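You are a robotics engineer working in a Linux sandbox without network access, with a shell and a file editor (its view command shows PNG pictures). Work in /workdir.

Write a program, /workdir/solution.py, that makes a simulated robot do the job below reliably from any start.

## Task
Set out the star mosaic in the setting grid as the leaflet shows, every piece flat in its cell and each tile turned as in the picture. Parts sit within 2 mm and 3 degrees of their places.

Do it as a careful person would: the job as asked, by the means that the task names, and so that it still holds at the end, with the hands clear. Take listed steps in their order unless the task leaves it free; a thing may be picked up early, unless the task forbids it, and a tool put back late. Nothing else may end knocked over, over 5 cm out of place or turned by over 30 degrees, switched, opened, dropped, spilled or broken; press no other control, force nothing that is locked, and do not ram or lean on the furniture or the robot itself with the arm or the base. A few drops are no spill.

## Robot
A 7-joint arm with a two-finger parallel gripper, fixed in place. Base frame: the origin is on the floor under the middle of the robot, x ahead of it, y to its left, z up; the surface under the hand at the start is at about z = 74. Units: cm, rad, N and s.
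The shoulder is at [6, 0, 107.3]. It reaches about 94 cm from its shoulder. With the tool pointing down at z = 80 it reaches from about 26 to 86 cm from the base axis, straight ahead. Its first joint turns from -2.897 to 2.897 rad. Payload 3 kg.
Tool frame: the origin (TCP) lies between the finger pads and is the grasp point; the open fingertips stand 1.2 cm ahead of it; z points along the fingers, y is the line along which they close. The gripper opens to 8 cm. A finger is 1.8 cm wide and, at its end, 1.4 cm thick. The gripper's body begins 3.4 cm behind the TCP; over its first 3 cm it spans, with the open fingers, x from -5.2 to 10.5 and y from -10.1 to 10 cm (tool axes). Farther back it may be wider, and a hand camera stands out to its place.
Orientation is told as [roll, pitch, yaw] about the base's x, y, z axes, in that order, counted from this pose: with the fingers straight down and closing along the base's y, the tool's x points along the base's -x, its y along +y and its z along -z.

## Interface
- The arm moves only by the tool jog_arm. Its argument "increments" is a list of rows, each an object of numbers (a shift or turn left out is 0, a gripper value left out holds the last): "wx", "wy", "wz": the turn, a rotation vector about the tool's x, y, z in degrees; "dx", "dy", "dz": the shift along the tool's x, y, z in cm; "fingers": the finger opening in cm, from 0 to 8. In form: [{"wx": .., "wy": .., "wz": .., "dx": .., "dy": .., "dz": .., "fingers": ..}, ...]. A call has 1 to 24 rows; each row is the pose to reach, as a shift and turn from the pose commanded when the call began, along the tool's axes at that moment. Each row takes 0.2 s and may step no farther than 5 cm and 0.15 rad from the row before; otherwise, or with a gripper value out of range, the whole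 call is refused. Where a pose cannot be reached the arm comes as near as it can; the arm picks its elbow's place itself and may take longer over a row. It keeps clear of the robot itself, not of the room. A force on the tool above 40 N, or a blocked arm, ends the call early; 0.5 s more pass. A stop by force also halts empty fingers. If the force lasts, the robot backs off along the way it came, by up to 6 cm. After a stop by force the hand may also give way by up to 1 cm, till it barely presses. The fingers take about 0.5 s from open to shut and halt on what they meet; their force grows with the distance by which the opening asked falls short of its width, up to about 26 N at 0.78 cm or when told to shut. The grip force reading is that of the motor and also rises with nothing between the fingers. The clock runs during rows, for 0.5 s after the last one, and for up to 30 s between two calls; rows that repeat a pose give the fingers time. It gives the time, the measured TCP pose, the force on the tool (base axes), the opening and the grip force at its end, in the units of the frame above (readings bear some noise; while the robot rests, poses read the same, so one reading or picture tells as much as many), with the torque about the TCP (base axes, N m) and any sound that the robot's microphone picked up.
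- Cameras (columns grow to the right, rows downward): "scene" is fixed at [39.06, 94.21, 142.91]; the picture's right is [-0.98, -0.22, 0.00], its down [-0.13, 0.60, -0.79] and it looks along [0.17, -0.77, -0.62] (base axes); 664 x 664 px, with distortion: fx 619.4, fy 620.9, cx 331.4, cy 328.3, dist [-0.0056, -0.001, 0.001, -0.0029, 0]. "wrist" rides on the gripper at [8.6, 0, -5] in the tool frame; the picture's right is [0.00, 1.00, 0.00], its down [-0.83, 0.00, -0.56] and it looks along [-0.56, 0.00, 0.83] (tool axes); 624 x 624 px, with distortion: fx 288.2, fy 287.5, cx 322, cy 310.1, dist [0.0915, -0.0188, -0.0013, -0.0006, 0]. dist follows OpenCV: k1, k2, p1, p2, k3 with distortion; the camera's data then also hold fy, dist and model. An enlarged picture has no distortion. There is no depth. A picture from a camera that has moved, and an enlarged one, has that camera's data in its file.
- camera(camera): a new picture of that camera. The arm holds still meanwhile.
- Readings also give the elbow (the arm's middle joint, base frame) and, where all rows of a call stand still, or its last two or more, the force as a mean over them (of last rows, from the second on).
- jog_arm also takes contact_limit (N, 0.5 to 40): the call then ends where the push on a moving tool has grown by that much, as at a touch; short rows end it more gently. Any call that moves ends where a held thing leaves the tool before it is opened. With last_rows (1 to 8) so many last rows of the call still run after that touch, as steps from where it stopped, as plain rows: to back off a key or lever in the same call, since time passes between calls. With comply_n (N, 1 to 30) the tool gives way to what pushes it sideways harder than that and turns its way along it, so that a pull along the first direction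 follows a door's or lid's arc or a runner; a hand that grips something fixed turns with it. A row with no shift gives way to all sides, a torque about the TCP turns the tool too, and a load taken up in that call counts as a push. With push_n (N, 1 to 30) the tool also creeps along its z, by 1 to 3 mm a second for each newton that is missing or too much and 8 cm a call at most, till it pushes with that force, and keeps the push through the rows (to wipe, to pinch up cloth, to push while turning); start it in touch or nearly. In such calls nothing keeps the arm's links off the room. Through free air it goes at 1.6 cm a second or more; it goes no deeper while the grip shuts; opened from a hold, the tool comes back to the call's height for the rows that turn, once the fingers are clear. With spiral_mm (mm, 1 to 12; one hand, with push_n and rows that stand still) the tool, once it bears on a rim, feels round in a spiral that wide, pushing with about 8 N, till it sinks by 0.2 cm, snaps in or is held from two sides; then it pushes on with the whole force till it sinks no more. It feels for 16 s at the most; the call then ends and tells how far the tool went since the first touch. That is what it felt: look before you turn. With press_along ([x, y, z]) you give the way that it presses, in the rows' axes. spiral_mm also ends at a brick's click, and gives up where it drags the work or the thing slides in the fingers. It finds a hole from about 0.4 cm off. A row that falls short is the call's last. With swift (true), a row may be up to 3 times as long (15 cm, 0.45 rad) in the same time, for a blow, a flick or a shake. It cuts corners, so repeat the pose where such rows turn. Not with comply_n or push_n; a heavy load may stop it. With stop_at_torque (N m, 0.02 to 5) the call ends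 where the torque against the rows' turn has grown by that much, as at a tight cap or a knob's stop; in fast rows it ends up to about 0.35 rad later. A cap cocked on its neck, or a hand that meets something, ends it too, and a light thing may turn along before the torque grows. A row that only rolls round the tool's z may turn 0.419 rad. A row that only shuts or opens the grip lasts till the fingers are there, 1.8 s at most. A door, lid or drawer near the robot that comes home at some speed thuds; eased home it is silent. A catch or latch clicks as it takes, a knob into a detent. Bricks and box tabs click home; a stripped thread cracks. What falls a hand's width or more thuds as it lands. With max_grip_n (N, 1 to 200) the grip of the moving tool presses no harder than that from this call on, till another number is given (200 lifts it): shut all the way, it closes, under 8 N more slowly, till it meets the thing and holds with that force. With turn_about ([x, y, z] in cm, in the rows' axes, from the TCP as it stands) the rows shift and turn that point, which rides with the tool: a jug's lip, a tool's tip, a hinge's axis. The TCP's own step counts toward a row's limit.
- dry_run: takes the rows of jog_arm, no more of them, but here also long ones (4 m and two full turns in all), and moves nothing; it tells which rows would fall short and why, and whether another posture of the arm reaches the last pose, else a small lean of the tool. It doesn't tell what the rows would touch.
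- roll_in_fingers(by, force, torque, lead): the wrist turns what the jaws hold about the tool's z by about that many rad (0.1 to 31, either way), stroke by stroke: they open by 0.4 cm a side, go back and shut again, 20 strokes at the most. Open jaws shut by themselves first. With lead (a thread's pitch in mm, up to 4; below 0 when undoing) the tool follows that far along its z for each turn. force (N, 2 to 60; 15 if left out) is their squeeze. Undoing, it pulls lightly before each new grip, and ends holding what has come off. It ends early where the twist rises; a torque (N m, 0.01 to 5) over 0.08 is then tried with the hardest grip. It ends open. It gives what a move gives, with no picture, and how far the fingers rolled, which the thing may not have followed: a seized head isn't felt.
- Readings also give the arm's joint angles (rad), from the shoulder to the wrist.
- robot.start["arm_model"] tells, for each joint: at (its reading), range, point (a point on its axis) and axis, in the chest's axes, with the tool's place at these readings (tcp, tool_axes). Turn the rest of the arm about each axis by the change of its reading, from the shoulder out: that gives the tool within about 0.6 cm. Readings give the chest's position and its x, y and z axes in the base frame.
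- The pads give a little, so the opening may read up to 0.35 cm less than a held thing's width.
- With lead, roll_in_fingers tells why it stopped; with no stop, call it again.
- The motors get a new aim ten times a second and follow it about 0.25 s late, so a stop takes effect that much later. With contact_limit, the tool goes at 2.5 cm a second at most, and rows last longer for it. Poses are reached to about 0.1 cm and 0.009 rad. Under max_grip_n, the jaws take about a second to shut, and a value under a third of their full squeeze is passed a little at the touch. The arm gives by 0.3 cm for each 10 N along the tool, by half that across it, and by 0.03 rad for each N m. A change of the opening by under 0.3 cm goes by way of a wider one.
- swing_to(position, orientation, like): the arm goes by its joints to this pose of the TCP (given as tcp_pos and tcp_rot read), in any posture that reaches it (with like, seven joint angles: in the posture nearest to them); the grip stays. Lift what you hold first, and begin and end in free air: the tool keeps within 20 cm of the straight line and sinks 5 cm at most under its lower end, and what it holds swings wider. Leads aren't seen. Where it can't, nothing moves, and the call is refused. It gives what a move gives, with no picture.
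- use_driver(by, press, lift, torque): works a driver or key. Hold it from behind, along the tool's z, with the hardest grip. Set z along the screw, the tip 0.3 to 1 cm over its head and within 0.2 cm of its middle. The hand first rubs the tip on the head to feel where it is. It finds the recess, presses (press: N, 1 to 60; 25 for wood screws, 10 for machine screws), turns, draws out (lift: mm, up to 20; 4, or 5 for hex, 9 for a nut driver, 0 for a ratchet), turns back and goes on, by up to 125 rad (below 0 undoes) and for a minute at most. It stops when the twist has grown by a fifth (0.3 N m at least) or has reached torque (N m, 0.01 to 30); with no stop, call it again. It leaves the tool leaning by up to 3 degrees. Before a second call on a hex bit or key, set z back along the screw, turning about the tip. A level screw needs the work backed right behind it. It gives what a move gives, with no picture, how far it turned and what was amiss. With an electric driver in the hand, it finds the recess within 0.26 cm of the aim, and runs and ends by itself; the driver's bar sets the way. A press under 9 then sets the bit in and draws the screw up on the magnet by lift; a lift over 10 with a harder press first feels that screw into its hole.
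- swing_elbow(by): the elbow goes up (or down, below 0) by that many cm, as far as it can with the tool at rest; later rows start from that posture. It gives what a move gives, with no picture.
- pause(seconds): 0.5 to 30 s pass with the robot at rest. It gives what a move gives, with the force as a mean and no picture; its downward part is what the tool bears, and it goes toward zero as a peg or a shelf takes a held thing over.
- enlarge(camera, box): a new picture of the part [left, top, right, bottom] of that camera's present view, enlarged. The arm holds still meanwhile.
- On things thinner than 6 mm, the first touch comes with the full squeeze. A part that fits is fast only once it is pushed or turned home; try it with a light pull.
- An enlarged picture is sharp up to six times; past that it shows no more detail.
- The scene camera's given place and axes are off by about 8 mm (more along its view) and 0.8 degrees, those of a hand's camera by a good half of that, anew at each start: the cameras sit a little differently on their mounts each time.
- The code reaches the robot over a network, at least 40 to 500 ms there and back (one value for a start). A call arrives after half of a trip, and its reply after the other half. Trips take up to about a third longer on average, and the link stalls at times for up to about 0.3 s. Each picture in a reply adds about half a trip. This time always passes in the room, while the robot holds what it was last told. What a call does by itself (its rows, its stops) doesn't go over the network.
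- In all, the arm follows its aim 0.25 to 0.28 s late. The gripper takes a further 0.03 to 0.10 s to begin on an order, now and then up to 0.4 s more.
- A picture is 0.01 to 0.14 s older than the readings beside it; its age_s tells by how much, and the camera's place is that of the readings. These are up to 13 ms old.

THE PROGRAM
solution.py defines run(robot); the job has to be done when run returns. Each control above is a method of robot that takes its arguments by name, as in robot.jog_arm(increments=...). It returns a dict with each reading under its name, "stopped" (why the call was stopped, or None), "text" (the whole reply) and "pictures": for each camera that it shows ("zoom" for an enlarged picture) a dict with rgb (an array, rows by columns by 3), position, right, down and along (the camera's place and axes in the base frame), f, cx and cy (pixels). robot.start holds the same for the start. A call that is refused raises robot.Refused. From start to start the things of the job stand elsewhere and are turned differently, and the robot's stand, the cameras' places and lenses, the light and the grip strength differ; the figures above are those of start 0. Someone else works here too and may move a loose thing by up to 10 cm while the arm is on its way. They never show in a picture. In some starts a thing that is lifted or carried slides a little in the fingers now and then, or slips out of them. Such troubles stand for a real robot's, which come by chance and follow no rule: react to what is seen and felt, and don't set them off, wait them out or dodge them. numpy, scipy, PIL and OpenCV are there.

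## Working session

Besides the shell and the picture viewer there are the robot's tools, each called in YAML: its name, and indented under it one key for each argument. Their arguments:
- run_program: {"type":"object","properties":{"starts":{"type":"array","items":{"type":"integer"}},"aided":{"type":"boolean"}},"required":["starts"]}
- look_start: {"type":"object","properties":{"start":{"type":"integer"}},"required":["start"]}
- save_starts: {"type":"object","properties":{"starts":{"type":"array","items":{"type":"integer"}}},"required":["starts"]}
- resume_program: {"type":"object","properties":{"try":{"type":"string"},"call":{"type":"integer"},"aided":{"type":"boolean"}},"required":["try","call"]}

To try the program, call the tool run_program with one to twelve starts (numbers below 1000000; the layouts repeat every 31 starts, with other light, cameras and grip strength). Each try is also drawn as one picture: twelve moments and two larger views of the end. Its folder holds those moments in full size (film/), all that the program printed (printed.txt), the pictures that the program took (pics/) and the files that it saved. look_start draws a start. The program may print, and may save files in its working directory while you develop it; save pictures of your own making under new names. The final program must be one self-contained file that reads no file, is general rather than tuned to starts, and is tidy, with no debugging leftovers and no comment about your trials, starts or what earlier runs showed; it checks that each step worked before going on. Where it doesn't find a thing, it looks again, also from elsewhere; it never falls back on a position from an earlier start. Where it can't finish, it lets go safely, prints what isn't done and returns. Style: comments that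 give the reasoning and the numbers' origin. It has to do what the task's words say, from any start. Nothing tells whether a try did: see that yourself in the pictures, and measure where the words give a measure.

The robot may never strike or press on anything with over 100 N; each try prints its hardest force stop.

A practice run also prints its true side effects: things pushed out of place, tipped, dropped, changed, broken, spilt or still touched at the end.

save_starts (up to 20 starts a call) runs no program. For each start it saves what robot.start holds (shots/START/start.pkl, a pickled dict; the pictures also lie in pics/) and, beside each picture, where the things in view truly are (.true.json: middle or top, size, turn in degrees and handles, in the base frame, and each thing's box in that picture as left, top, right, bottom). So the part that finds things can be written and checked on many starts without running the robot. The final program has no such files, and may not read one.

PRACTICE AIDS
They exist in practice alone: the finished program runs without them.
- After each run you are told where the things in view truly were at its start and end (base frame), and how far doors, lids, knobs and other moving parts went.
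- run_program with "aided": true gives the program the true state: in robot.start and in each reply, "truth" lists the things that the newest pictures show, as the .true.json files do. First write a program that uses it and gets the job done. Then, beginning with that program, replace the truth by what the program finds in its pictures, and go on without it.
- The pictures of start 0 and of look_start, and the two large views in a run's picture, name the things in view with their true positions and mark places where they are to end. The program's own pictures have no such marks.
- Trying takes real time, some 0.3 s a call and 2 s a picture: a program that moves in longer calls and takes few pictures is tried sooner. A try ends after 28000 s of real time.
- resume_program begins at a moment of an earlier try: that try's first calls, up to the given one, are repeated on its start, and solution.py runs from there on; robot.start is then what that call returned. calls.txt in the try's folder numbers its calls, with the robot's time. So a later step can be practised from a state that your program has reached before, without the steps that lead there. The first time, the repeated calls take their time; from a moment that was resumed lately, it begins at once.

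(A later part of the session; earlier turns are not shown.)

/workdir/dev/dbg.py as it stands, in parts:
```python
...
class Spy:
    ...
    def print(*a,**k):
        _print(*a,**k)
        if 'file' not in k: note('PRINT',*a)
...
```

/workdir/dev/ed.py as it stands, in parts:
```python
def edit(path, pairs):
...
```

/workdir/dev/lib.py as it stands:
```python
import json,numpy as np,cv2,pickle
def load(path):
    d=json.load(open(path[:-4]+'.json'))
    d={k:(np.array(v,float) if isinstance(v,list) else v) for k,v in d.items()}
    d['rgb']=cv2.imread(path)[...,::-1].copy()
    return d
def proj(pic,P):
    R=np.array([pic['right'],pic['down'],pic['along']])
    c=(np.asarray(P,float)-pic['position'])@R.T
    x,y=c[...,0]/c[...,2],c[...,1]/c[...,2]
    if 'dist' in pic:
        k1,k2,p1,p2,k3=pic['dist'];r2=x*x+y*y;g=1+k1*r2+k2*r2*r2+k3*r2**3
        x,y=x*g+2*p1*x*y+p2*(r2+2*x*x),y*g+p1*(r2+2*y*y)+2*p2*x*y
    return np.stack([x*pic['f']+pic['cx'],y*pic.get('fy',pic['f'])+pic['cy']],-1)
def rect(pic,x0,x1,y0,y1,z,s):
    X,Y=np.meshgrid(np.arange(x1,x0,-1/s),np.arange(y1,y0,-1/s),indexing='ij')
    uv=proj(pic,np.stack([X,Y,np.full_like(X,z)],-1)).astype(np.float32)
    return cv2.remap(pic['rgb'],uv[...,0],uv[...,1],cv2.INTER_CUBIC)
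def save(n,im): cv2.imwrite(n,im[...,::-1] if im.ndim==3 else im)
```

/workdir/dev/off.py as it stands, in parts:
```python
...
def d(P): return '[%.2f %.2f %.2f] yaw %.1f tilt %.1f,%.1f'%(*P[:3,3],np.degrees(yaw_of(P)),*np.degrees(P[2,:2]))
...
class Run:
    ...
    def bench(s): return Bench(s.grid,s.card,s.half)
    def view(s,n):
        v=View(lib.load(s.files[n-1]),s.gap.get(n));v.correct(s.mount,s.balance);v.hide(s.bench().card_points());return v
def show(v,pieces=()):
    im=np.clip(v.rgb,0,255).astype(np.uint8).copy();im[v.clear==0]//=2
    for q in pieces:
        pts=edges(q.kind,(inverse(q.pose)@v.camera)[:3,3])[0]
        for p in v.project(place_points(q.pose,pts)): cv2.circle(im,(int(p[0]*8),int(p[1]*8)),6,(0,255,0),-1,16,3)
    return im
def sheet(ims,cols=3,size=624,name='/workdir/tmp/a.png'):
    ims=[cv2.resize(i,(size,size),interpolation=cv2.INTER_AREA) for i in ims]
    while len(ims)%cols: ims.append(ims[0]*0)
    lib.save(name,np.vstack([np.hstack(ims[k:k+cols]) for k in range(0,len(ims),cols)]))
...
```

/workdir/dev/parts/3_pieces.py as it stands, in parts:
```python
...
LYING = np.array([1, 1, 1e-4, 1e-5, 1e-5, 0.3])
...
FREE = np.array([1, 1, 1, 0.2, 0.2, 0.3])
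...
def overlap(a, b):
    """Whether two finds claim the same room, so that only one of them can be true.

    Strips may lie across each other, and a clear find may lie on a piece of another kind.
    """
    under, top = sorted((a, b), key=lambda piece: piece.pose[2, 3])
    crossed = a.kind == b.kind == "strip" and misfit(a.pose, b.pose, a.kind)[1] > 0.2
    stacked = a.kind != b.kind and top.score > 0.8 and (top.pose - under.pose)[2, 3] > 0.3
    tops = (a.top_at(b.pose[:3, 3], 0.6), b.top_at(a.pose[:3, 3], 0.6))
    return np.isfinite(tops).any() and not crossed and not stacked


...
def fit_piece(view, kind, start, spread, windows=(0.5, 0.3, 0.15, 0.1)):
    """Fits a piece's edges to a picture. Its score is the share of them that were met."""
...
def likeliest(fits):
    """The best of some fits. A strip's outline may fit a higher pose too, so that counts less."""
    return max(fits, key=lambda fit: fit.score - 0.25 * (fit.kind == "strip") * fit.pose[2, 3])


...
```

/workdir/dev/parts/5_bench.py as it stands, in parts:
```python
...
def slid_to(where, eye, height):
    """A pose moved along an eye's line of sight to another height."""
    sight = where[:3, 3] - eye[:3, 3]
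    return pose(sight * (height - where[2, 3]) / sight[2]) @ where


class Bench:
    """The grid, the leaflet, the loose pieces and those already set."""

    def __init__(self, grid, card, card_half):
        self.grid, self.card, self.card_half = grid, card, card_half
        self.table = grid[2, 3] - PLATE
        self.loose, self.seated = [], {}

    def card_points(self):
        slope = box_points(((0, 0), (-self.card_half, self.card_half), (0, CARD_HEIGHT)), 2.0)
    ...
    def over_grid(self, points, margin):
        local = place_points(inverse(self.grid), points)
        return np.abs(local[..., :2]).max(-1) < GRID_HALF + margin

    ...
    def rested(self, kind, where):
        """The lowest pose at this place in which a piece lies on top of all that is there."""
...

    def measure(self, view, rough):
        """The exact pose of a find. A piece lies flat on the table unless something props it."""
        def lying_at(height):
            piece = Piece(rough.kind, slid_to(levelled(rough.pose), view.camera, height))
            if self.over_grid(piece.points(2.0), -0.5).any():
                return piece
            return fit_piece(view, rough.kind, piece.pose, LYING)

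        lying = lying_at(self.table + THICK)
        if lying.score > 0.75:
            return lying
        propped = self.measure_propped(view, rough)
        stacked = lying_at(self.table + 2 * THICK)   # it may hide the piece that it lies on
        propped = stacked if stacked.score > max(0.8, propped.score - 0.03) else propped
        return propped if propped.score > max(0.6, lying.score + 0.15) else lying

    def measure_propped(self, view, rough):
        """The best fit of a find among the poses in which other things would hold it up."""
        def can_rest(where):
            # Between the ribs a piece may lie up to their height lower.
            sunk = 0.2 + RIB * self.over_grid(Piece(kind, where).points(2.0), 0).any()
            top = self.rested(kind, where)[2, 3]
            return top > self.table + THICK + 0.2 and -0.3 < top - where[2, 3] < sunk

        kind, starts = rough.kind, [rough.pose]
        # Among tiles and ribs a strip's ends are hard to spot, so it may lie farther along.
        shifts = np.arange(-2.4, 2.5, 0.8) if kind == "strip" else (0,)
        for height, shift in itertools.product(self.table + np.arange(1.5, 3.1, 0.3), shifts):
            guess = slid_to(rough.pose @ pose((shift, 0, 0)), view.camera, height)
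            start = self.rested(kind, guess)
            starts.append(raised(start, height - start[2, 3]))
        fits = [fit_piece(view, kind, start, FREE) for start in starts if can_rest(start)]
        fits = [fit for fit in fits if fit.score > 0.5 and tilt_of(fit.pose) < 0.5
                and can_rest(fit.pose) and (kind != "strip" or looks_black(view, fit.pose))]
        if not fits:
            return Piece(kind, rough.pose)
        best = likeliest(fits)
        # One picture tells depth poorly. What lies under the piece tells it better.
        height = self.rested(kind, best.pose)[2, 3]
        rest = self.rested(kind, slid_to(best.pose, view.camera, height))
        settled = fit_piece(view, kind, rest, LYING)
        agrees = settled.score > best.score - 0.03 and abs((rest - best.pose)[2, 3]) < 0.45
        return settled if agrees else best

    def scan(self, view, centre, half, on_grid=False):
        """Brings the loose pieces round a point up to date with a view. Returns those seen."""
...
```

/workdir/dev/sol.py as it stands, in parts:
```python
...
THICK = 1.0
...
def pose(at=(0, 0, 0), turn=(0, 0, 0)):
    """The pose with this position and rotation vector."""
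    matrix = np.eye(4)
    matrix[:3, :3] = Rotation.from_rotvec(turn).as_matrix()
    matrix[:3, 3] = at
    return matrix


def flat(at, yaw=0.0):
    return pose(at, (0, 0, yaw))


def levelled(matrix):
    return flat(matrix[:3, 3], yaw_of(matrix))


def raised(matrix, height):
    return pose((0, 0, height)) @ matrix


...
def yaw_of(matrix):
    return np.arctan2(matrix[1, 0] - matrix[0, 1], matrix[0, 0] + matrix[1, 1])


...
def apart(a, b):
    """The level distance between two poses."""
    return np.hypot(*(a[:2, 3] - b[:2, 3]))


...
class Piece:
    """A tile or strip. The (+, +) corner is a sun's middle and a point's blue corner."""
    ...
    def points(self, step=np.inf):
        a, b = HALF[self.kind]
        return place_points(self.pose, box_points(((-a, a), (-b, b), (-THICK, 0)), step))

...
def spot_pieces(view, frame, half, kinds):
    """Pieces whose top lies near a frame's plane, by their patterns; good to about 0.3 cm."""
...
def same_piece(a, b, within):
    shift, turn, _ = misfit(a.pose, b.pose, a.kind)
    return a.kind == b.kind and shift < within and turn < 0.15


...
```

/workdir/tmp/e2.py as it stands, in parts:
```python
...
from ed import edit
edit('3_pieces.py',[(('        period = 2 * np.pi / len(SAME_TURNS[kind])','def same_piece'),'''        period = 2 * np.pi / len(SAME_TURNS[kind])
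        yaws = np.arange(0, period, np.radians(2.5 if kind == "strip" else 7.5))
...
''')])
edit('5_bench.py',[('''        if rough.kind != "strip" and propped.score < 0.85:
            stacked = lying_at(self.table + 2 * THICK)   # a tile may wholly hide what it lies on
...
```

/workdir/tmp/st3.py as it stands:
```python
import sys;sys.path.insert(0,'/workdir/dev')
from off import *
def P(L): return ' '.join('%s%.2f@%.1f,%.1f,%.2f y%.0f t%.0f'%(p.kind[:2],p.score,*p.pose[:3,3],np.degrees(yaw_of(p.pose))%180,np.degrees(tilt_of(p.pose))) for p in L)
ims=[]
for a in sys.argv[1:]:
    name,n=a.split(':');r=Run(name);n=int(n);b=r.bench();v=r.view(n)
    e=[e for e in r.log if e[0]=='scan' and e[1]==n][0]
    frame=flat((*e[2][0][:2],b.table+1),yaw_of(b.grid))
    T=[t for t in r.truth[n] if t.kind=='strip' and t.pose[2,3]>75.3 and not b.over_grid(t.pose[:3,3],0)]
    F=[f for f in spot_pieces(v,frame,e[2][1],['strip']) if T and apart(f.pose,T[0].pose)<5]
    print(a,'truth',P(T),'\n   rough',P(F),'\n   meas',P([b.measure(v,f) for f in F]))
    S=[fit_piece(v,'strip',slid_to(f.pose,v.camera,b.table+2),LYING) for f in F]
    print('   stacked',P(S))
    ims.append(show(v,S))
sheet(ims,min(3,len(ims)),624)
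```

View /workdir/tmp/a.png

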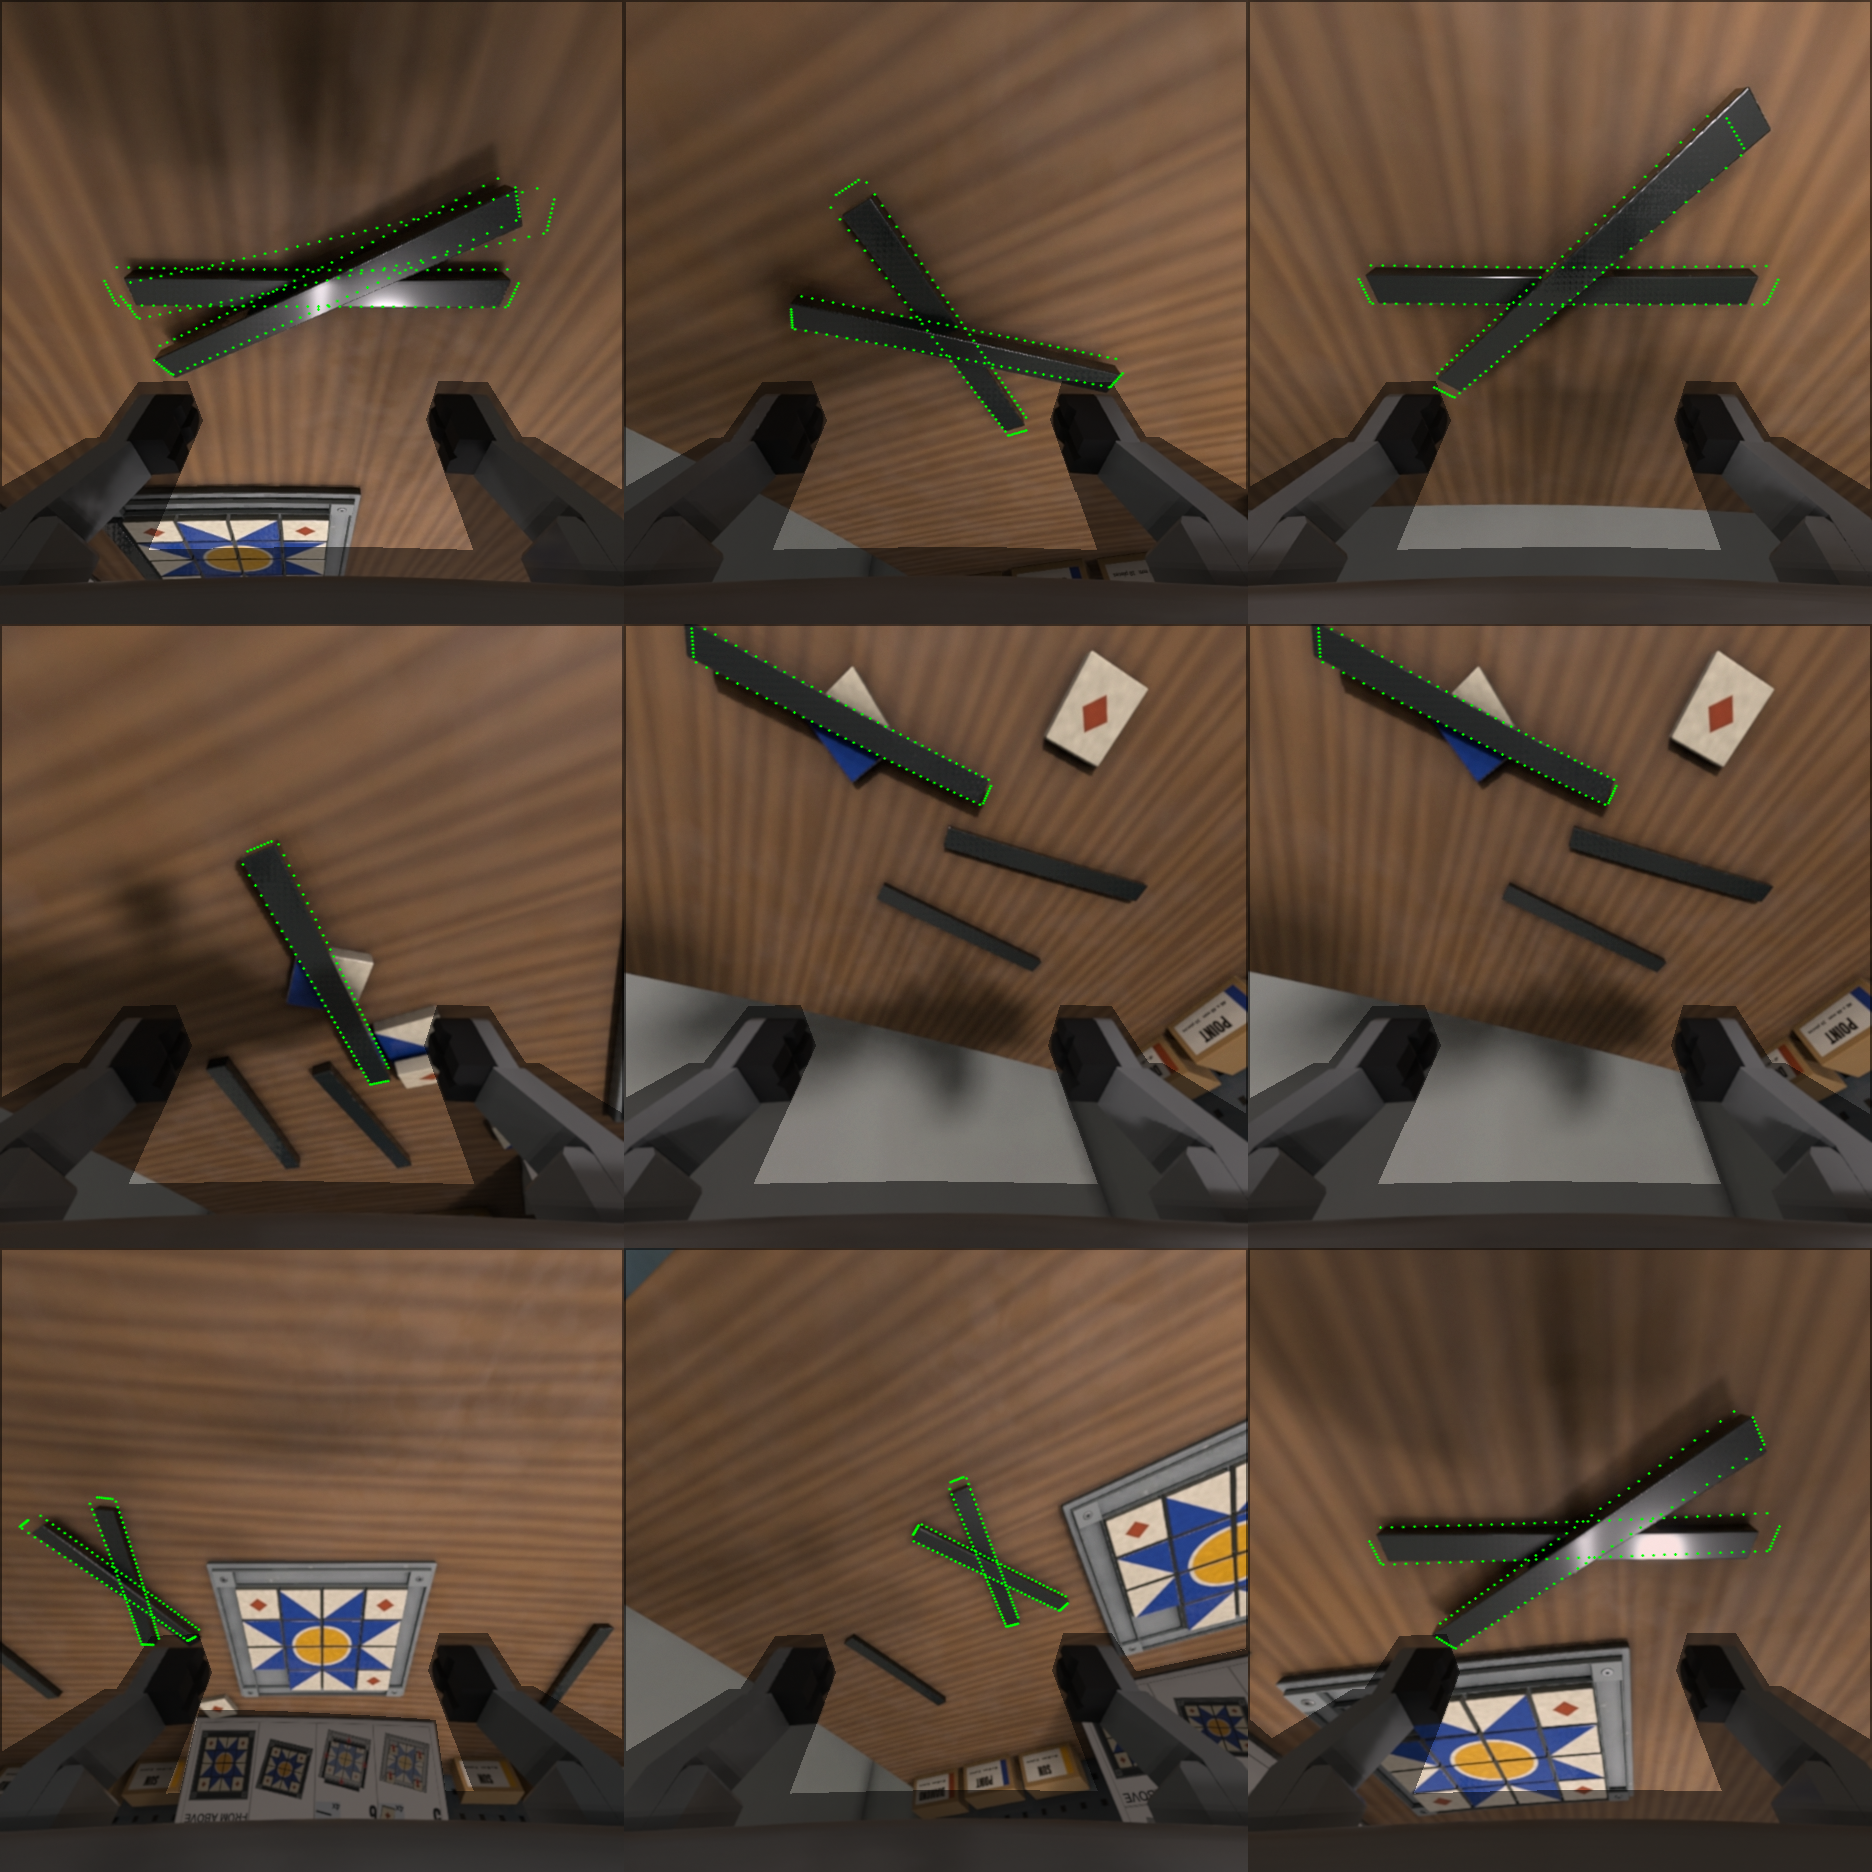

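```bash
cd /workdir; cat > tmp/e3.py <<'EOF'
import sys;sys.path.insert(0,'/workdir/dev')
from ed import edit
edit('3_pieces.py',[('top.score > 0.8 and (top.pose','top.score > 0.7 and (top.pose')])
edit('5_bench.py',[(('    def measure(self, view, rough):','    def measure_propped'),'''    def measure(self, view, rough):
        """The exact pose of a find. A piece lies flat on the table unless something props it."""
        def fit_level(where):
            piece = Piece(rough.kind, levelled(where))
            if self.over_grid(piece.points(2.0), -0.5).any():
                return piece
            return fit_piece(view, rough.kind, piece.pose, LYING)

        lying = fit_level(slid_to(rough.pose, view.camera, self.table + THICK))
        if lying.score > 0.75:
            return lying
        propped = self.measure_propped(view, rough)
        # It may also lie on a piece that it hides, or that is not known.
        stacked = likeliest(map(fit_level, lookalikes(rough, view.camera, self.table + 2 * THICK)))
        propped = stacked if stacked.score > max(0.75, propped.score - 0.03) else propped
        return propped if propped.score > max(0.6, lying.score + 0.15) else lying

'''),
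(("        # Among tiles and ribs a strip's ends","        fits = [fit_piece(view, kind, start, FREE)"),'''        for height in self.table + np.arange(1.5, 3.1, 0.3):
            rests = (self.rested(kind, guess) for guess in lookalikes(rough, view.camera, height))
            starts += [raised(rest, height - rest[2, 3]) for rest in rests]
'''),
('''class Bench:
''','''def lookalikes(find, eye, height):
    """Where a find may lie at this height. A strip's ends are hard to spot among other things."""
    shifts = np.arange(-2.4, 2.5, 0.8) if find.kind == "strip" else (0,)
    return [slid_to(find.pose @ pose((shift, 0, 0)), eye, height) for shift in shifts]


class Bench:
''')])
EOF
python tmp/e3.py; dev/build.sh; sed -i "s/^    ims.append(show(v,S))/    pass/; s/^sheet.*//; s/^    S=.*//; s/^    print('   stacked'.*//" tmp/st3.py; python tmp/st3.py 019_start72:96 019_start72:97 019_start72:98 019_start73:44 019_start73:65 019_start73:88 019_start74:95 019_start74:96 019_start74:106; ls tmp/*.py | tr '\n' ' '
```

```text
019_start72:96 truth st0.00@60.3,-26.9,76.00 y30 t0 
   rough st0.64@59.9,-27.0,75.04 y2 t0 st0.49@60.1,-28.5,75.04 y15 t0 st0.62@60.4,-26.5,75.04 y30 t0 
   meas st0.86@59.9,-26.9,75.04 y2 t0 st0.45@60.2,-28.5,75.04 y15 t0 st0.08@60.2,-26.6,75.04 y32 t0
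019_start72:97 truth st0.00@59.6,-26.2,76.00 y47 t0 
   rough st0.86@59.8,-27.0,75.04 y2 t0 st0.88@60.3,-26.5,75.04 y47 t0 
   meas st0.93@59.9,-27.0,75.04 y2 t0 st0.00@60.5,-26.5,75.04 y47 t0
019_start72:98 truth st0.00@59.6,-26.2,76.00 y47 t0 
   rough st0.89@59.9,-26.7,75.04 y2 t0 st0.84@59.1,-27.2,75.04 y47 t0 
   meas st0.95@59.9,-26.9,75.04 y2 t0 st0.97@59.7,-26.2,76.04 y47 t0
019_start73:44 truth st0.00@55.9,-20.4,76.00 y178 t0 
   rough st0.93@56.8,-20.8,75.04 y178 t0 
   meas st0.41@56.3,-21.0,75.04 y178 t0
019_start73:65 truth st0.00@55.9,-20.4,76.00 y178 t0 
   rough st0.96@56.1,-20.7,75.04 y178 t0 
   meas st0.88@55.9,-20.5,76.04 y178 t0
019_start73:88 truth st0.00@55.9,-20.4,76.00 y178 t0 
   rough st0.96@56.1,-20.4,75.04 y178 t0 
   meas st0.84@55.9,-20.5,76.04 y178 t0
019_start74:95 truth st0.00@58.5,-12.3,76.00 y31 t0 
   rough st0.83@58.3,-13.4,75.03 y33 t0 st0.80@57.8,-12.4,75.03 y173 t0 
   meas st0.00@58.4,-13.6,75.03 y33 t0 st0.90@58.2,-12.7,75.03 y173 t0
019_start74:96 truth st0.00@58.5,-12.3,76.00 y31 t0 
   rough st0.88@59.0,-12.5,75.03 y30 t0 st0.84@58.0,-12.7,75.03 y173 t0 
   meas st0.78@58.4,-12.4,76.03 y31 t0 st0.83@58.2,-12.7,75.03 y173 t0
019_start74:106 truth st0.00@58.5,-12.3,76.00 y31 t0 
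   rough st0.56@58.5,-11.9,75.03 y33 t0 st0.62@58.2,-12.9,75.03 y175 t0 
   meas st0.00@58.9,-11.6,75.03 y32 t0 st0.50@58.2,-12.9,75.03 y175 t0
tmp/c1.py tmp/c2.py tmp/c3.py tmp/c4.py tmp/d1.py tmp/e.py tmp/e1.py tmp/e2.py tmp/e3.py tmp/f1.py tmp/f2.py tmp/fa.py tmp/g1.py tmp/g2.py tmp/g3.py tmp/h1.py tmp/h2.py tmp/h3.py tmp/h4.py tmp/i1.py tmp/i2.py tmp/j1.py tmp/j2.py tmp/j3.py tmp/k1.py tmp/k2.py tmp/k3.py tmp/k4.py tmp/k5.py tmp/k6.py tmp/k7.py tmp/k8.py tmp/k9.py tmp/mont.py tmp/p1.py tmp/p2.py tmp/p3.py tmp/s.py tmp/st1.py tmp/st2.py tmp/st3.py tmp/t.py tmp/tr.py tmp/z.py 
```

```bash
cd /workdir; cat > tmp/e4.py <<'EOF'
import sys;sys.path.insert(0,'/workdir/dev')
from ed import edit
edit('5_bench.py',[('''        # It may also lie on a piece that it hides, or that is not known.
        stacked = likeliest(map(fit_level, lookalikes(rough, view.camera, self.table + 2 * THICK)))
''','''        # It may also lie on a piece that is not known. What was spotted may be its top or its side.
        stacked = likeliest(fit_level(raised(guess, depth)) for depth in (0, THICK / 2, THICK)
                            for guess in lookalikes(rough, view.camera, self.table + 2 * THICK - depth))
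''')])
EOF
python tmp/e4.py; dev/build.sh; python tmp/st3.py 019_start72:96 019_start72:97 019_start72:98 019_start73:44 019_start73:65 019_start73:88 019_start74:95 019_start74:96 019_start74:106 | grep -v rough
```

```text
019_start72:96 truth st0.00@60.3,-26.9,76.00 y30 t0 
   meas st0.86@59.9,-26.9,75.04 y2 t0 st0.45@60.2,-28.5,75.04 y15 t0 st0.93@60.3,-26.9,76.04 y30 t0
019_start72:97 truth st0.00@59.6,-26.2,76.00 y47 t0 
   meas st0.93@59.9,-27.0,75.04 y2 t0 st0.00@60.5,-26.5,75.04 y47 t0
019_start72:98 truth st0.00@59.6,-26.2,76.00 y47 t0 
   meas st0.95@59.9,-26.9,75.04 y2 t0 st0.97@59.7,-26.2,76.04 y47 t0
019_start73:44 truth st0.00@55.9,-20.4,76.00 y178 t0 
   meas st0.78@56.1,-20.7,76.04 y177 t0
019_start73:65 truth st0.00@55.9,-20.4,76.00 y178 t0 
   meas st0.88@55.9,-20.5,76.04 y178 t0
019_start73:88 truth st0.00@55.9,-20.4,76.00 y178 t0 
   meas st0.84@55.9,-20.5,76.04 y178 t0
019_start74:95 truth st0.00@58.5,-12.3,76.00 y31 t0 
   meas st0.79@58.4,-12.3,76.03 y31 t0 st0.90@58.2,-12.7,75.03 y173 t0
019_start74:96 truth st0.00@58.5,-12.3,76.00 y31 t0 
   meas st0.78@58.4,-12.4,76.03 y31 t0 st0.83@58.2,-12.7,75.03 y173 t0
019_start74:106 truth st0.00@58.5,-12.3,76.00 y31 t0 
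   meas st0.88@58.4,-12.3,76.03 y31 t0 st0.50@58.2,-12.9,75.03 y175 t0
```

```bash
cd /workdir; cat > tmp/e5.py <<'EOF'
import sys;sys.path.insert(0,'/workdir/dev')
from ed import edit
edit('5_bench.py',[(('    def measure(self, view, rough):','    def measure_propped'),'''    def measure(self, view, rough):
        """The exact pose of a find. A piece lies flat on the table unless something props it."""
        lying = self.measure_level(view, rough, self.table + THICK)
        if lying.score > 0.75:
            return lying
        propped = self.measure_propped(view, rough)
        stacked = self.measure_level(view, rough, self.table + 2 * THICK)   # on an unknown piece
        propped = stacked if stacked.score > max(0.75, propped.score - 0.03) else propped
        return propped if propped.score > max(0.6, lying.score + 0.15) else lying

    def measure_level(self, view, rough, top):
        """A fit of a find as lying level beside the grid, with its top at this height."""
        best = Piece(rough.kind, rough.pose)
        # What was spotted may be the piece's top, or its side and shadow.
        for depth in (0, THICK / 2, THICK):
            for guess in lookalikes(rough, view.camera, top - depth):
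                start = Piece(rough.kind, levelled(raised(guess, depth)))
                if best.score < 0.85 and not self.over_grid(start.points(2.0), -0.5).any():
                    best = likeliest([best, fit_piece(view, rough.kind, start.pose, LYING)])
        return best

'''),
('''    shifts = np.arange(-2.4, 2.5, 0.8) if find.kind == "strip" else (0,)
''','''    shifts = (0, -0.8, 0.8, -1.6, 1.6, -2.4, 2.4) if find.kind == "strip" else (0,)
''')])
edit('5_bench.py',[('''                    best = likeliest([best, fit_piece(view, rough.kind, start.pose, LYING)])
''','''                    fit = fit_piece(view, rough.kind, start.pose, LYING)
                    best = fit if fit.score > best.score else best
''')])
EOF
python tmp/e5.py; dev/build.sh; python tmp/st3.py 019_start72:96 019_start72:97 019_start72:98 019_start73:44 019_start73:65 019_start73:88 019_start74:95 019_start74:96 019_start74:106 | grep -v rough
cat dev/parts_v5/[1-7]_*.py > tmp/sol_v5.py
cat > tmp/reg.py <<'EOF'
import sys;sys.path.insert(0,'/workdir/dev');sys.path.insert(0,'/workdir/tmp')
from off import *
import sol_v5,collections
def P(L): return ' '.join('%s%.2f@%.1f,%.1f,%.2f y%.0f'%(p.kind[:2],p.score,*p.pose[:3,3],np.degrees(yaw_of(p.pose))%180) for p in L)
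T=collections.Counter()
for name in sys.argv[1:]:
    r=Run(name)
    for e in [e for e in r.log if e[0]=='scan']:
        n=e[1]
        if n==11: n=2+sum(1 for x in r.log[:[id(y) for y in r.log].index(id(e))] if x[0]=='scan' and x[1]==11)
        out=[]
        for M in (sol_v5,sol):
            b=M.Bench(r.grid,r.card,r.half);v=r.view(n)
            t=time.process_time();b.scan(v,*e[2]);T[M.__name__]+=time.process_time()-t
            out.append([p for p in b.loose if not b.over_grid(p.pose[:3,3],0)])
        old,new=out
        eq=lambda a,b:same_piece(a,b,0.15) and abs(a.pose[2,3]-b.pose[2,3])<0.2
        lost=[p for p in old if not any(eq(p,q) for q in new)];gain=[p for p in new if not any(eq(p,q) for q in old)]
        T['n']+=len(old)
        def tag(p):
            c=[t for t in r.truth[n] if t.kind==p.kind and apart(t.pose,p.pose)<4]
            return P([p])+(' [err %.2f]'%np.linalg.norm((min(c,key=lambda t:apart(t.pose,p.pose)).pose-p.pose)[:3,3]) if c else ' [?]')
        if lost or gain: print(name,n,'LOST',[tag(p) for p in lost],'GAIN',[tag(p) for p in gain],flush=True)
print(T)
EOF
(timeout 560 python tmp/reg.py 018_start49 018_start63 018_start64 018_start65 > tmp/r1.txt 2>&1 & timeout 560 python tmp/reg.py 018_start67 018_start68 018_start69 018_start79 > tmp/r2.txt 2>&1; wait); cat tmp/r1.txt tmp/r2.txt
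```

```text
019_start72:96 truth st0.00@60.3,-26.9,76.00 y30 t0 
   meas st0.86@59.9,-26.9,75.04 y2 t0 st0.45@60.2,-28.5,75.04 y15 t0 st0.93@60.3,-26.9,76.04 y30 t0
019_start72:97 truth st0.00@59.6,-26.2,76.00 y47 t0 
   meas st0.93@59.9,-27.0,75.04 y2 t0 st0.58@60.1,-27.3,75.04 y47 t0
019_start72:98 truth st0.00@59.6,-26.2,76.00 y47 t0 
   meas st0.95@59.9,-26.9,75.04 y2 t0 st0.97@59.7,-26.2,76.04 y47 t0
019_start73:44 truth st0.00@55.9,-20.4,76.00 y178 t0 
   meas st0.78@56.1,-20.7,76.04 y177 t0
019_start73:65 truth st0.00@55.9,-20.4,76.00 y178 t0 
   meas st0.88@55.9,-20.5,76.04 y178 t0
019_start73:88 truth st0.00@55.9,-20.4,76.00 y178 t0 
   meas st0.84@55.9,-20.5,76.04 y178 t0
019_start74:95 truth st0.00@58.5,-12.3,76.00 y31 t0 
   meas st0.78@59.0,-13.4,75.03 y31 t0 st0.90@58.2,-12.7,75.03 y173 t0
019_start74:96 truth st0.00@58.5,-12.3,76.00 y31 t0 
   meas st0.78@58.4,-12.4,76.03 y31 t0 st0.83@58.2,-12.7,75.03 y173 t0
019_start74:106 truth st0.00@58.5,-12.3,76.00 y31 t0 
   meas st0.88@58.4,-12.3,76.03 y31 t0 st0.57@58.3,-12.7,75.03 y173 t0
018_start49 13 LOST [] GAIN ['st0.99@76.5,44.7,75.05 y7 [err 0.05]']
018_start63 42 LOST [] GAIN ['st0.99@75.4,45.3,75.05 y4 [err 0.09]']
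018_start63 61 LOST [] GAIN ['st1.00@75.5,45.4,75.05 y4 [err 0.08]']
018_start63 65 LOST [] GAIN ['st0.73@80.0,-32.7,75.05 y15 [?]']
018_start64 12 LOST [] GAIN ['st0.53@67.3,75.9,75.02 y0 [?]']
018_start64 13 LOST [] GAIN ['st1.00@73.0,45.7,75.02 y5 [err 0.27]']
018_start64 40 LOST [] GAIN ['st0.90@57.0,-26.3,75.02 y173 [err 0.09]']
018_start64 43 LOST [] GAIN ['st0.56@64.8,44.4,75.02 y10 [?]']
018_start64 62 LOST [] GAIN ['st1.00@73.0,45.7,75.02 y6 [err 0.19]']
018_start64 69 LOST ['st0.53@57.1,-26.6,75.02 y176 [err 0.26]'] GAIN ['st0.88@57.1,-26.4,75.02 y173 [err 0.13]']
018_start64 72 LOST [] GAIN ['st0.97@73.0,45.7,75.02 y6 [err 0.25]']
018_start64 75 LOST ['st0.66@73.0,45.4,75.02 y7 [err 0.26]'] GAIN ['st1.00@73.0,45.7,75.02 y6 [err 0.18]']
018_start65 64 LOST ['st0.59@68.1,-24.7,75.05 y2 [err 0.20]'] GAIN ['st0.97@67.9,-24.4,75.05 y0 [err 0.15]']
Counter({'n': 335, 'sol': 132.4659427029998, 'sol_v5': 85.71462183200002})
018_start67 12 LOST [] GAIN ['st0.53@64.7,75.7,75.04 y0 [?]']
018_start67 13 LOST [] GAIN ['st1.00@76.5,47.4,75.04 y8 [err 0.21]', 'st0.75@72.9,54.3,76.04 y5 [err 2.26]']
018_start67 30 LOST [] GAIN ['st0.99@64.0,-26.2,75.04 y10 [err 0.07]']
018_start67 39 LOST [] GAIN ['st1.00@64.0,-26.3,75.04 y10 [err 0.17]']
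018_start67 70 LOST [] GAIN ['st0.63@58.6,-34.6,75.04 y166 [?]']
018_start68 61 LOST [] GAIN ['st0.80@69.8,44.1,76.03 y4 [err 2.72]']
018_start68 64 LOST ['st0.60@69.9,-24.9,75.03 y3 [err 0.23]'] GAIN ['st0.99@69.8,-24.7,75.03 y1 [err 0.09]']
018_start68 67 LOST [] GAIN ['st1.00@68.2,51.7,75.03 y172 [err 0.10]']
018_start69 12 LOST [] GAIN ['st0.99@65.6,45.2,75.04 y5 [err 0.04]']
018_start69 62 LOST [] GAIN ['st0.53@66.9,75.6,75.04 y0 [?]']
018_start69 70 LOST ['st0.57@63.5,55.4,75.04 y147 [err 0.30]'] GAIN ['st0.91@63.0,55.7,75.04 y147 [err 0.23]']
018_start79 2 LOST ['po0.64@63.3,-19.3,75.03 y78 [err 0.13]'] GAIN ['po0.93@63.2,-18.5,76.03 y78 [err 1.34]']
018_start79 3 LOST ['su0.71@80.0,32.2,75.03 y97 [err 0.16]'] GAIN ['su0.85@80.2,32.2,75.03 y97 [err 0.10]']
018_start79 43 LOST [] GAIN ['st0.86@66.9,-25.8,75.03 y176 [err 0.05]']
018_start79 56 LOST ['po0.59@65.0,-11.3,75.03 y68 [?]'] GAIN ['po0.77@64.0,-11.1,76.03 y68 [?]']
Counter({'n': 350, 'sol': 137.46137162499997, 'sol_v5': 90.79167631600006})
```

```bash
cd /workdir; cat > tmp/k10.py <<'EOF'
import sys;sys.path.insert(0,'/workdir/dev')
from off import *
ims=[]
for a in sys.argv[1:]:
    name,n=a.split(':');r=Run(name);n=int(n);b=r.bench();v=r.view(n)
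    e=[e for e in r.log if e[0]=='scan' and e[1]==n] or [e for e in r.log if e[0]=='scan' and e[1]==11][n-2:]
    ims.append(show(v,b.scan(v,*e[0][2])))
sheet(ims,min(3,len(ims)),624)
EOF
python tmp/k10.py 018_start67:13 018_start68:61 018_start79:56 018_start79:2 018_start64:12 018_start64:43
```

```text
(no output)
```

View /workdir/tmp/a.png

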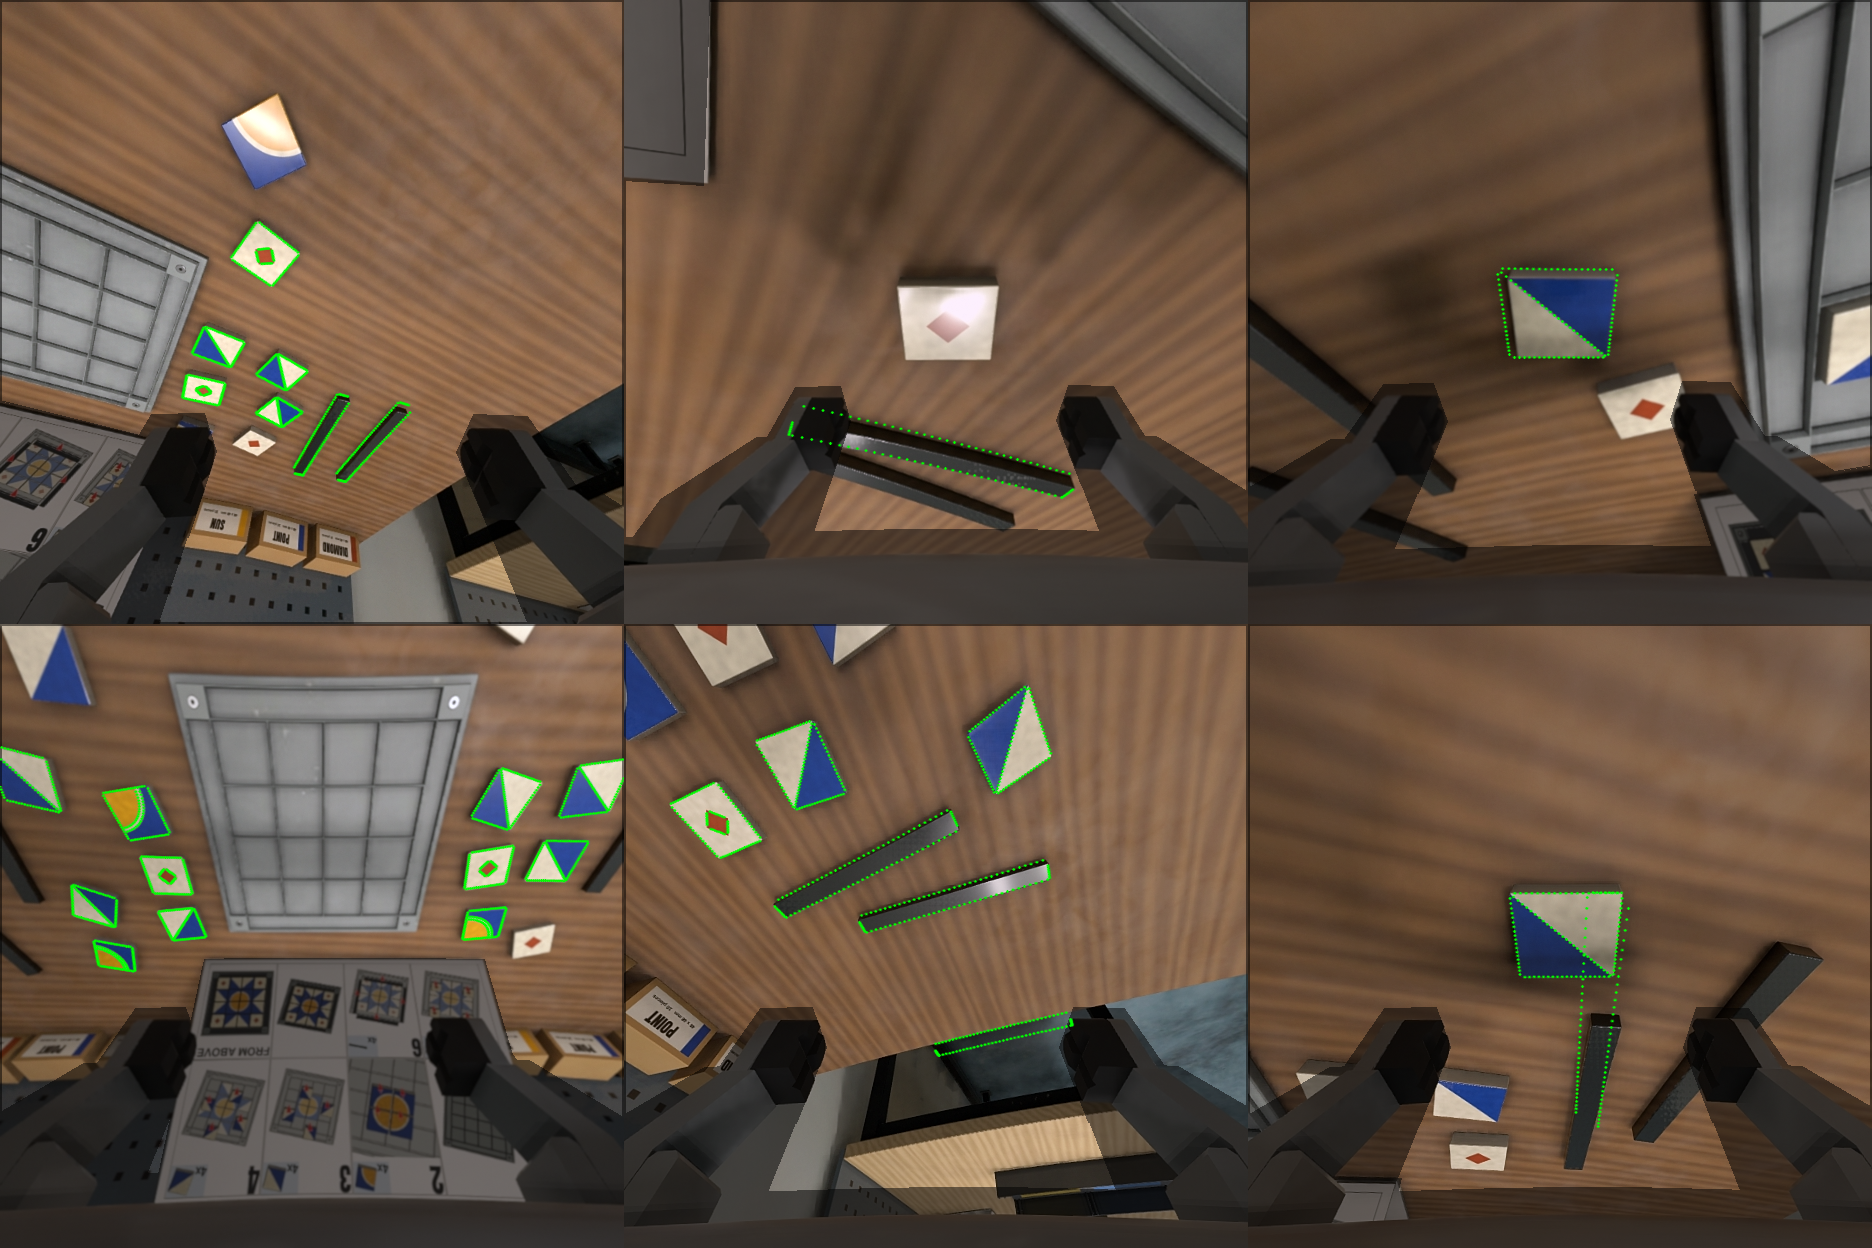

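```bash
cd /workdir; cat > tmp/e6.py <<'EOF'
import sys;sys.path.insert(0,'/workdir/dev')
from ed import edit
edit('5_bench.py',[(('    def measure(self, view, rough):','    def measure_propped'),'''    def measure(self, view, rough):
        """The exact pose of a find. A piece lies flat on the table unless something props it."""
        lying = self.measure_level(view, rough, self.table + THICK)
        if lying.score > 0.75:
            return lying
        propped = self.measure_propped(view, rough)
        stacked = self.measure_level(view, rough, self.table + 2 * THICK)   # on an unknown piece
        propped = stacked if stacked.score > max(0.85, propped.score - 0.03) else propped
        return propped if propped.score > max(0.6, lying.score + 0.15) else lying

    def measure_level(self, view, rough, top):
        """A fit of a find as lying level beside the grid, with its top at this height.

        What was spotted may be the piece's side and shadow as well as its top. Among so many
        starts some fit by chance, so only a clear fit outdoes the first one.
        """
        fits = []
        for depth in (0, THICK / 2, THICK):
            for guess in lookalikes(rough, view.camera, top - depth):
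                start = Piece(rough.kind, levelled(raised(guess, depth)))
                on_grid = self.over_grid(start.points(2.0), -0.5).any()
                fits.append(start if on_grid else fit_piece(view, rough.kind, start.pose, LYING))
                if fits[-1].score > 0.85:
                    return fits[-1]
        return fits[0]

''')])
EOF
python tmp/e6.py; dev/build.sh; grep -E "p05[5-8] " runs/018_start79/trace.txt | cut -c1-200
cat > tmp/z2.py <<'EOF'
import sys;sys.path.insert(0,'/workdir/dev')
from off import *
r=Run('018_start79');v=r.view(56);b=r.bench()
F=spot_pieces(v,flat((65,-11,b.table+1)),16,['point'])
for f in F:
    m=b.measure(v,f);print(d(f.pose),f.score,d(m.pose),m.score)
    g=fit_piece(v,'point',m.pose,FREE);print('  free',d(g.pose),g.score)
im=show(v,[m])[230:400,220:390];im2=show(v,[])[230:400,220:390]
sheet([im,im2],2,680)
EOF
python tmp/z2.py
```

```text
 633.0 p055 inspect 0.83 [0.02 0.01 -0.00] yaw 0.4 tilt 0.0,0.0
 633.0 p055        TRUE err [0.06 0.03 0.03] yaw -180.0 tilt 0
 639.0 p055 proud -0.010
 640.6 p055 ===== step 4, point 4
 643.6 p056 scan 9 po0.59@65,-11,75.0
 643.6 p056 plan set point 0.59 [64.99 -11.34 75.03] yaw 67.9 tilt 0.0,-0.0 | grasp [64.99 -11.34 75.63] yaw -22.1 tilt 0.0,0.0 gap 6.0 
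 643.6 p056        TRUE err [ -5.81 -13.64  -0.77] yaw -180.0 tilt 0
 652.2 p056 picked gap 4.69 held [-0.05 0.00 -0.61] yaw 90.0 tilt -0.0,0.0
 655.0 p057 held [-0.09 0.01 -0.61] yaw 90.0 tilt 0.0,0.0 fits 0.83 0.83 1
 659.5 p057   down True [-0.07 -0.06 0.58] yaw -0.0 tilt -0.1,0.0 lag [ 0.06 -0.07 -0.  ]
 664.3 p058 inspect 0.98 [0.03 0.01 0.00] yaw 0.5 tilt -0.0,-0.0
 664.3 p058        TRUE err [-5.16 -0.04  0.03] yaw -180.0 tilt 0
 669.7 p058 proud -0.010
 671.4 p058 ===== step 5, diamond 1
[65.00 -11.25 75.03] yaw 67.5 tilt 0.0,0.0 0.97576994 [64.99 -11.34 75.03] yaw 67.9 tilt 0.0,-0.0 0.5945770802619872
  free [64.95 -11.33 75.08] yaw 68.1 tilt 0.5,0.3 0.46371569517845757
```

View /workdir/tmp/a.png

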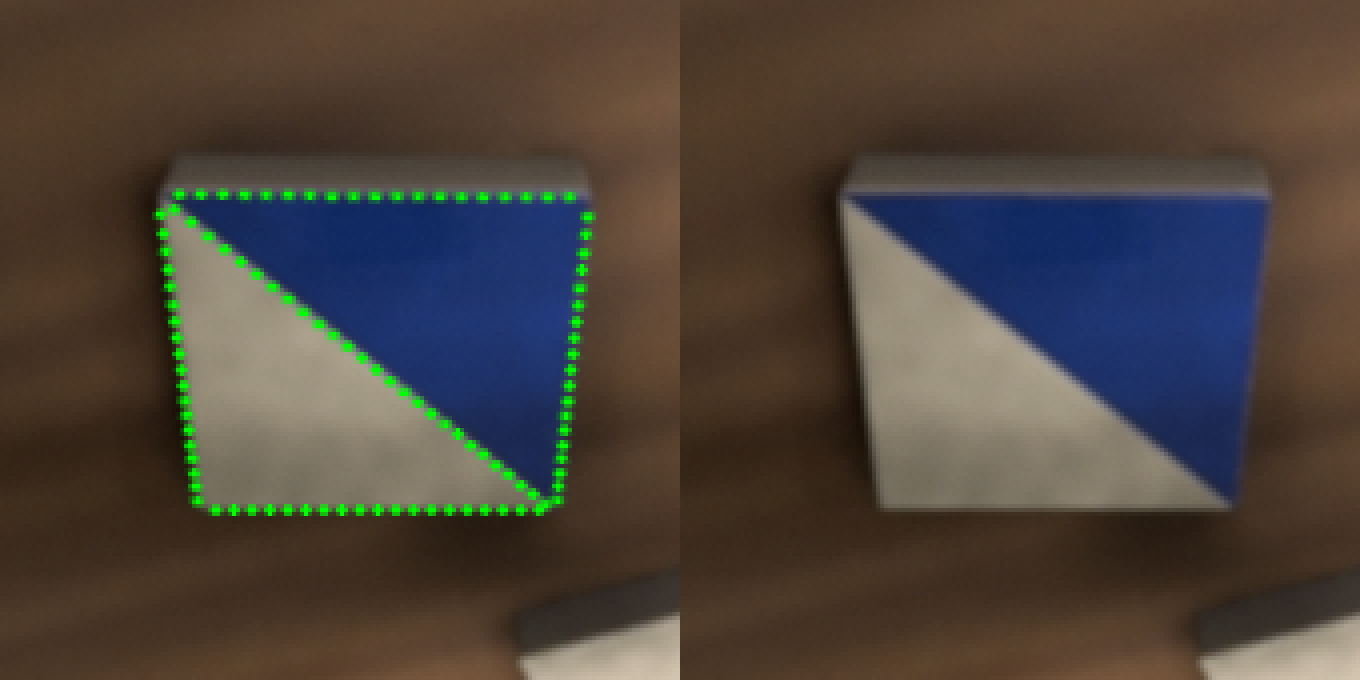

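```bash
cd /workdir; (timeout 560 python tmp/reg.py 018_start49 018_start63 018_start64 018_start65 018_start80 > tmp/r1.txt 2>&1 & timeout 560 python tmp/reg.py 018_start67 018_start68 018_start69 018_start79 > tmp/r2.txt 2>&1; wait); cat tmp/r1.txt tmp/r2.txt
```

```text
018_start49 13 LOST [] GAIN ['st0.99@76.5,44.7,75.05 y7 [err 0.05]']
018_start63 42 LOST [] GAIN ['st0.99@75.4,45.3,75.05 y4 [err 0.09]']
018_start63 61 LOST [] GAIN ['st1.00@75.5,45.4,75.05 y4 [err 0.08]']
018_start64 13 LOST [] GAIN ['st1.00@73.0,45.7,75.02 y5 [err 0.27]']
018_start64 40 LOST [] GAIN ['st0.90@57.0,-26.3,75.02 y173 [err 0.09]']
018_start64 62 LOST [] GAIN ['st1.00@73.0,45.7,75.02 y6 [err 0.19]']
018_start64 69 LOST ['st0.53@57.1,-26.6,75.02 y176 [err 0.26]'] GAIN ['st0.88@57.1,-26.4,75.02 y173 [err 0.13]']
018_start64 72 LOST [] GAIN ['st0.97@73.0,45.7,75.02 y6 [err 0.25]']
018_start64 75 LOST ['st0.66@73.0,45.4,75.02 y7 [err 0.26]'] GAIN ['st1.00@73.0,45.7,75.02 y6 [err 0.18]']
018_start65 64 LOST ['st0.59@68.1,-24.7,75.05 y2 [err 0.20]'] GAIN ['st0.97@67.9,-24.4,75.05 y0 [err 0.15]']
018_start80 2 LOST [] GAIN ['po0.96@80.3,-10.4,76.04 y0 [err 1.40]']
018_start80 4 LOST ['po0.67@80.8,-11.1,75.04 y1 [err 0.08]'] GAIN ['po0.88@80.0,-11.3,76.04 y0 [err 1.38]']
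018_start80 13 LOST [] GAIN ['st1.00@76.6,44.7,75.04 y8 [err 0.10]']
Counter({'n': 424, 'sol': 177.5820893680002, 'sol_v5': 114.28022834399987})
018_start67 13 LOST [] GAIN ['st1.00@76.5,47.4,75.04 y8 [err 0.21]']
018_start67 30 LOST [] GAIN ['st0.99@64.0,-26.2,75.04 y10 [err 0.07]']
018_start67 39 LOST [] GAIN ['st1.00@64.0,-26.3,75.04 y10 [err 0.17]']
018_start68 64 LOST ['st0.60@69.9,-24.9,75.03 y3 [err 0.23]'] GAIN ['st0.99@69.8,-24.7,75.03 y1 [err 0.09]']
018_start68 67 LOST [] GAIN ['st1.00@68.2,51.7,75.03 y172 [err 0.10]']
018_start69 12 LOST [] GAIN ['st0.99@65.6,45.2,75.04 y5 [err 0.04]']
018_start69 70 LOST ['st0.57@63.5,55.4,75.04 y147 [err 0.30]'] GAIN ['st0.91@63.0,55.7,75.04 y147 [err 0.23]']
018_start79 2 LOST ['po0.64@63.3,-19.3,75.03 y78 [err 0.13]'] GAIN ['po0.93@63.2,-18.5,76.03 y78 [err 1.34]']
018_start79 3 LOST ['su0.71@80.0,32.2,75.03 y97 [err 0.16]'] GAIN ['su0.85@80.2,32.2,75.03 y97 [err 0.10]']
018_start79 43 LOST [] GAIN ['st0.86@66.9,-25.8,75.03 y176 [err 0.05]']
Counter({'n': 350, 'sol': 140.02866637399998, 'sol_v5': 93.39634110699991})
```

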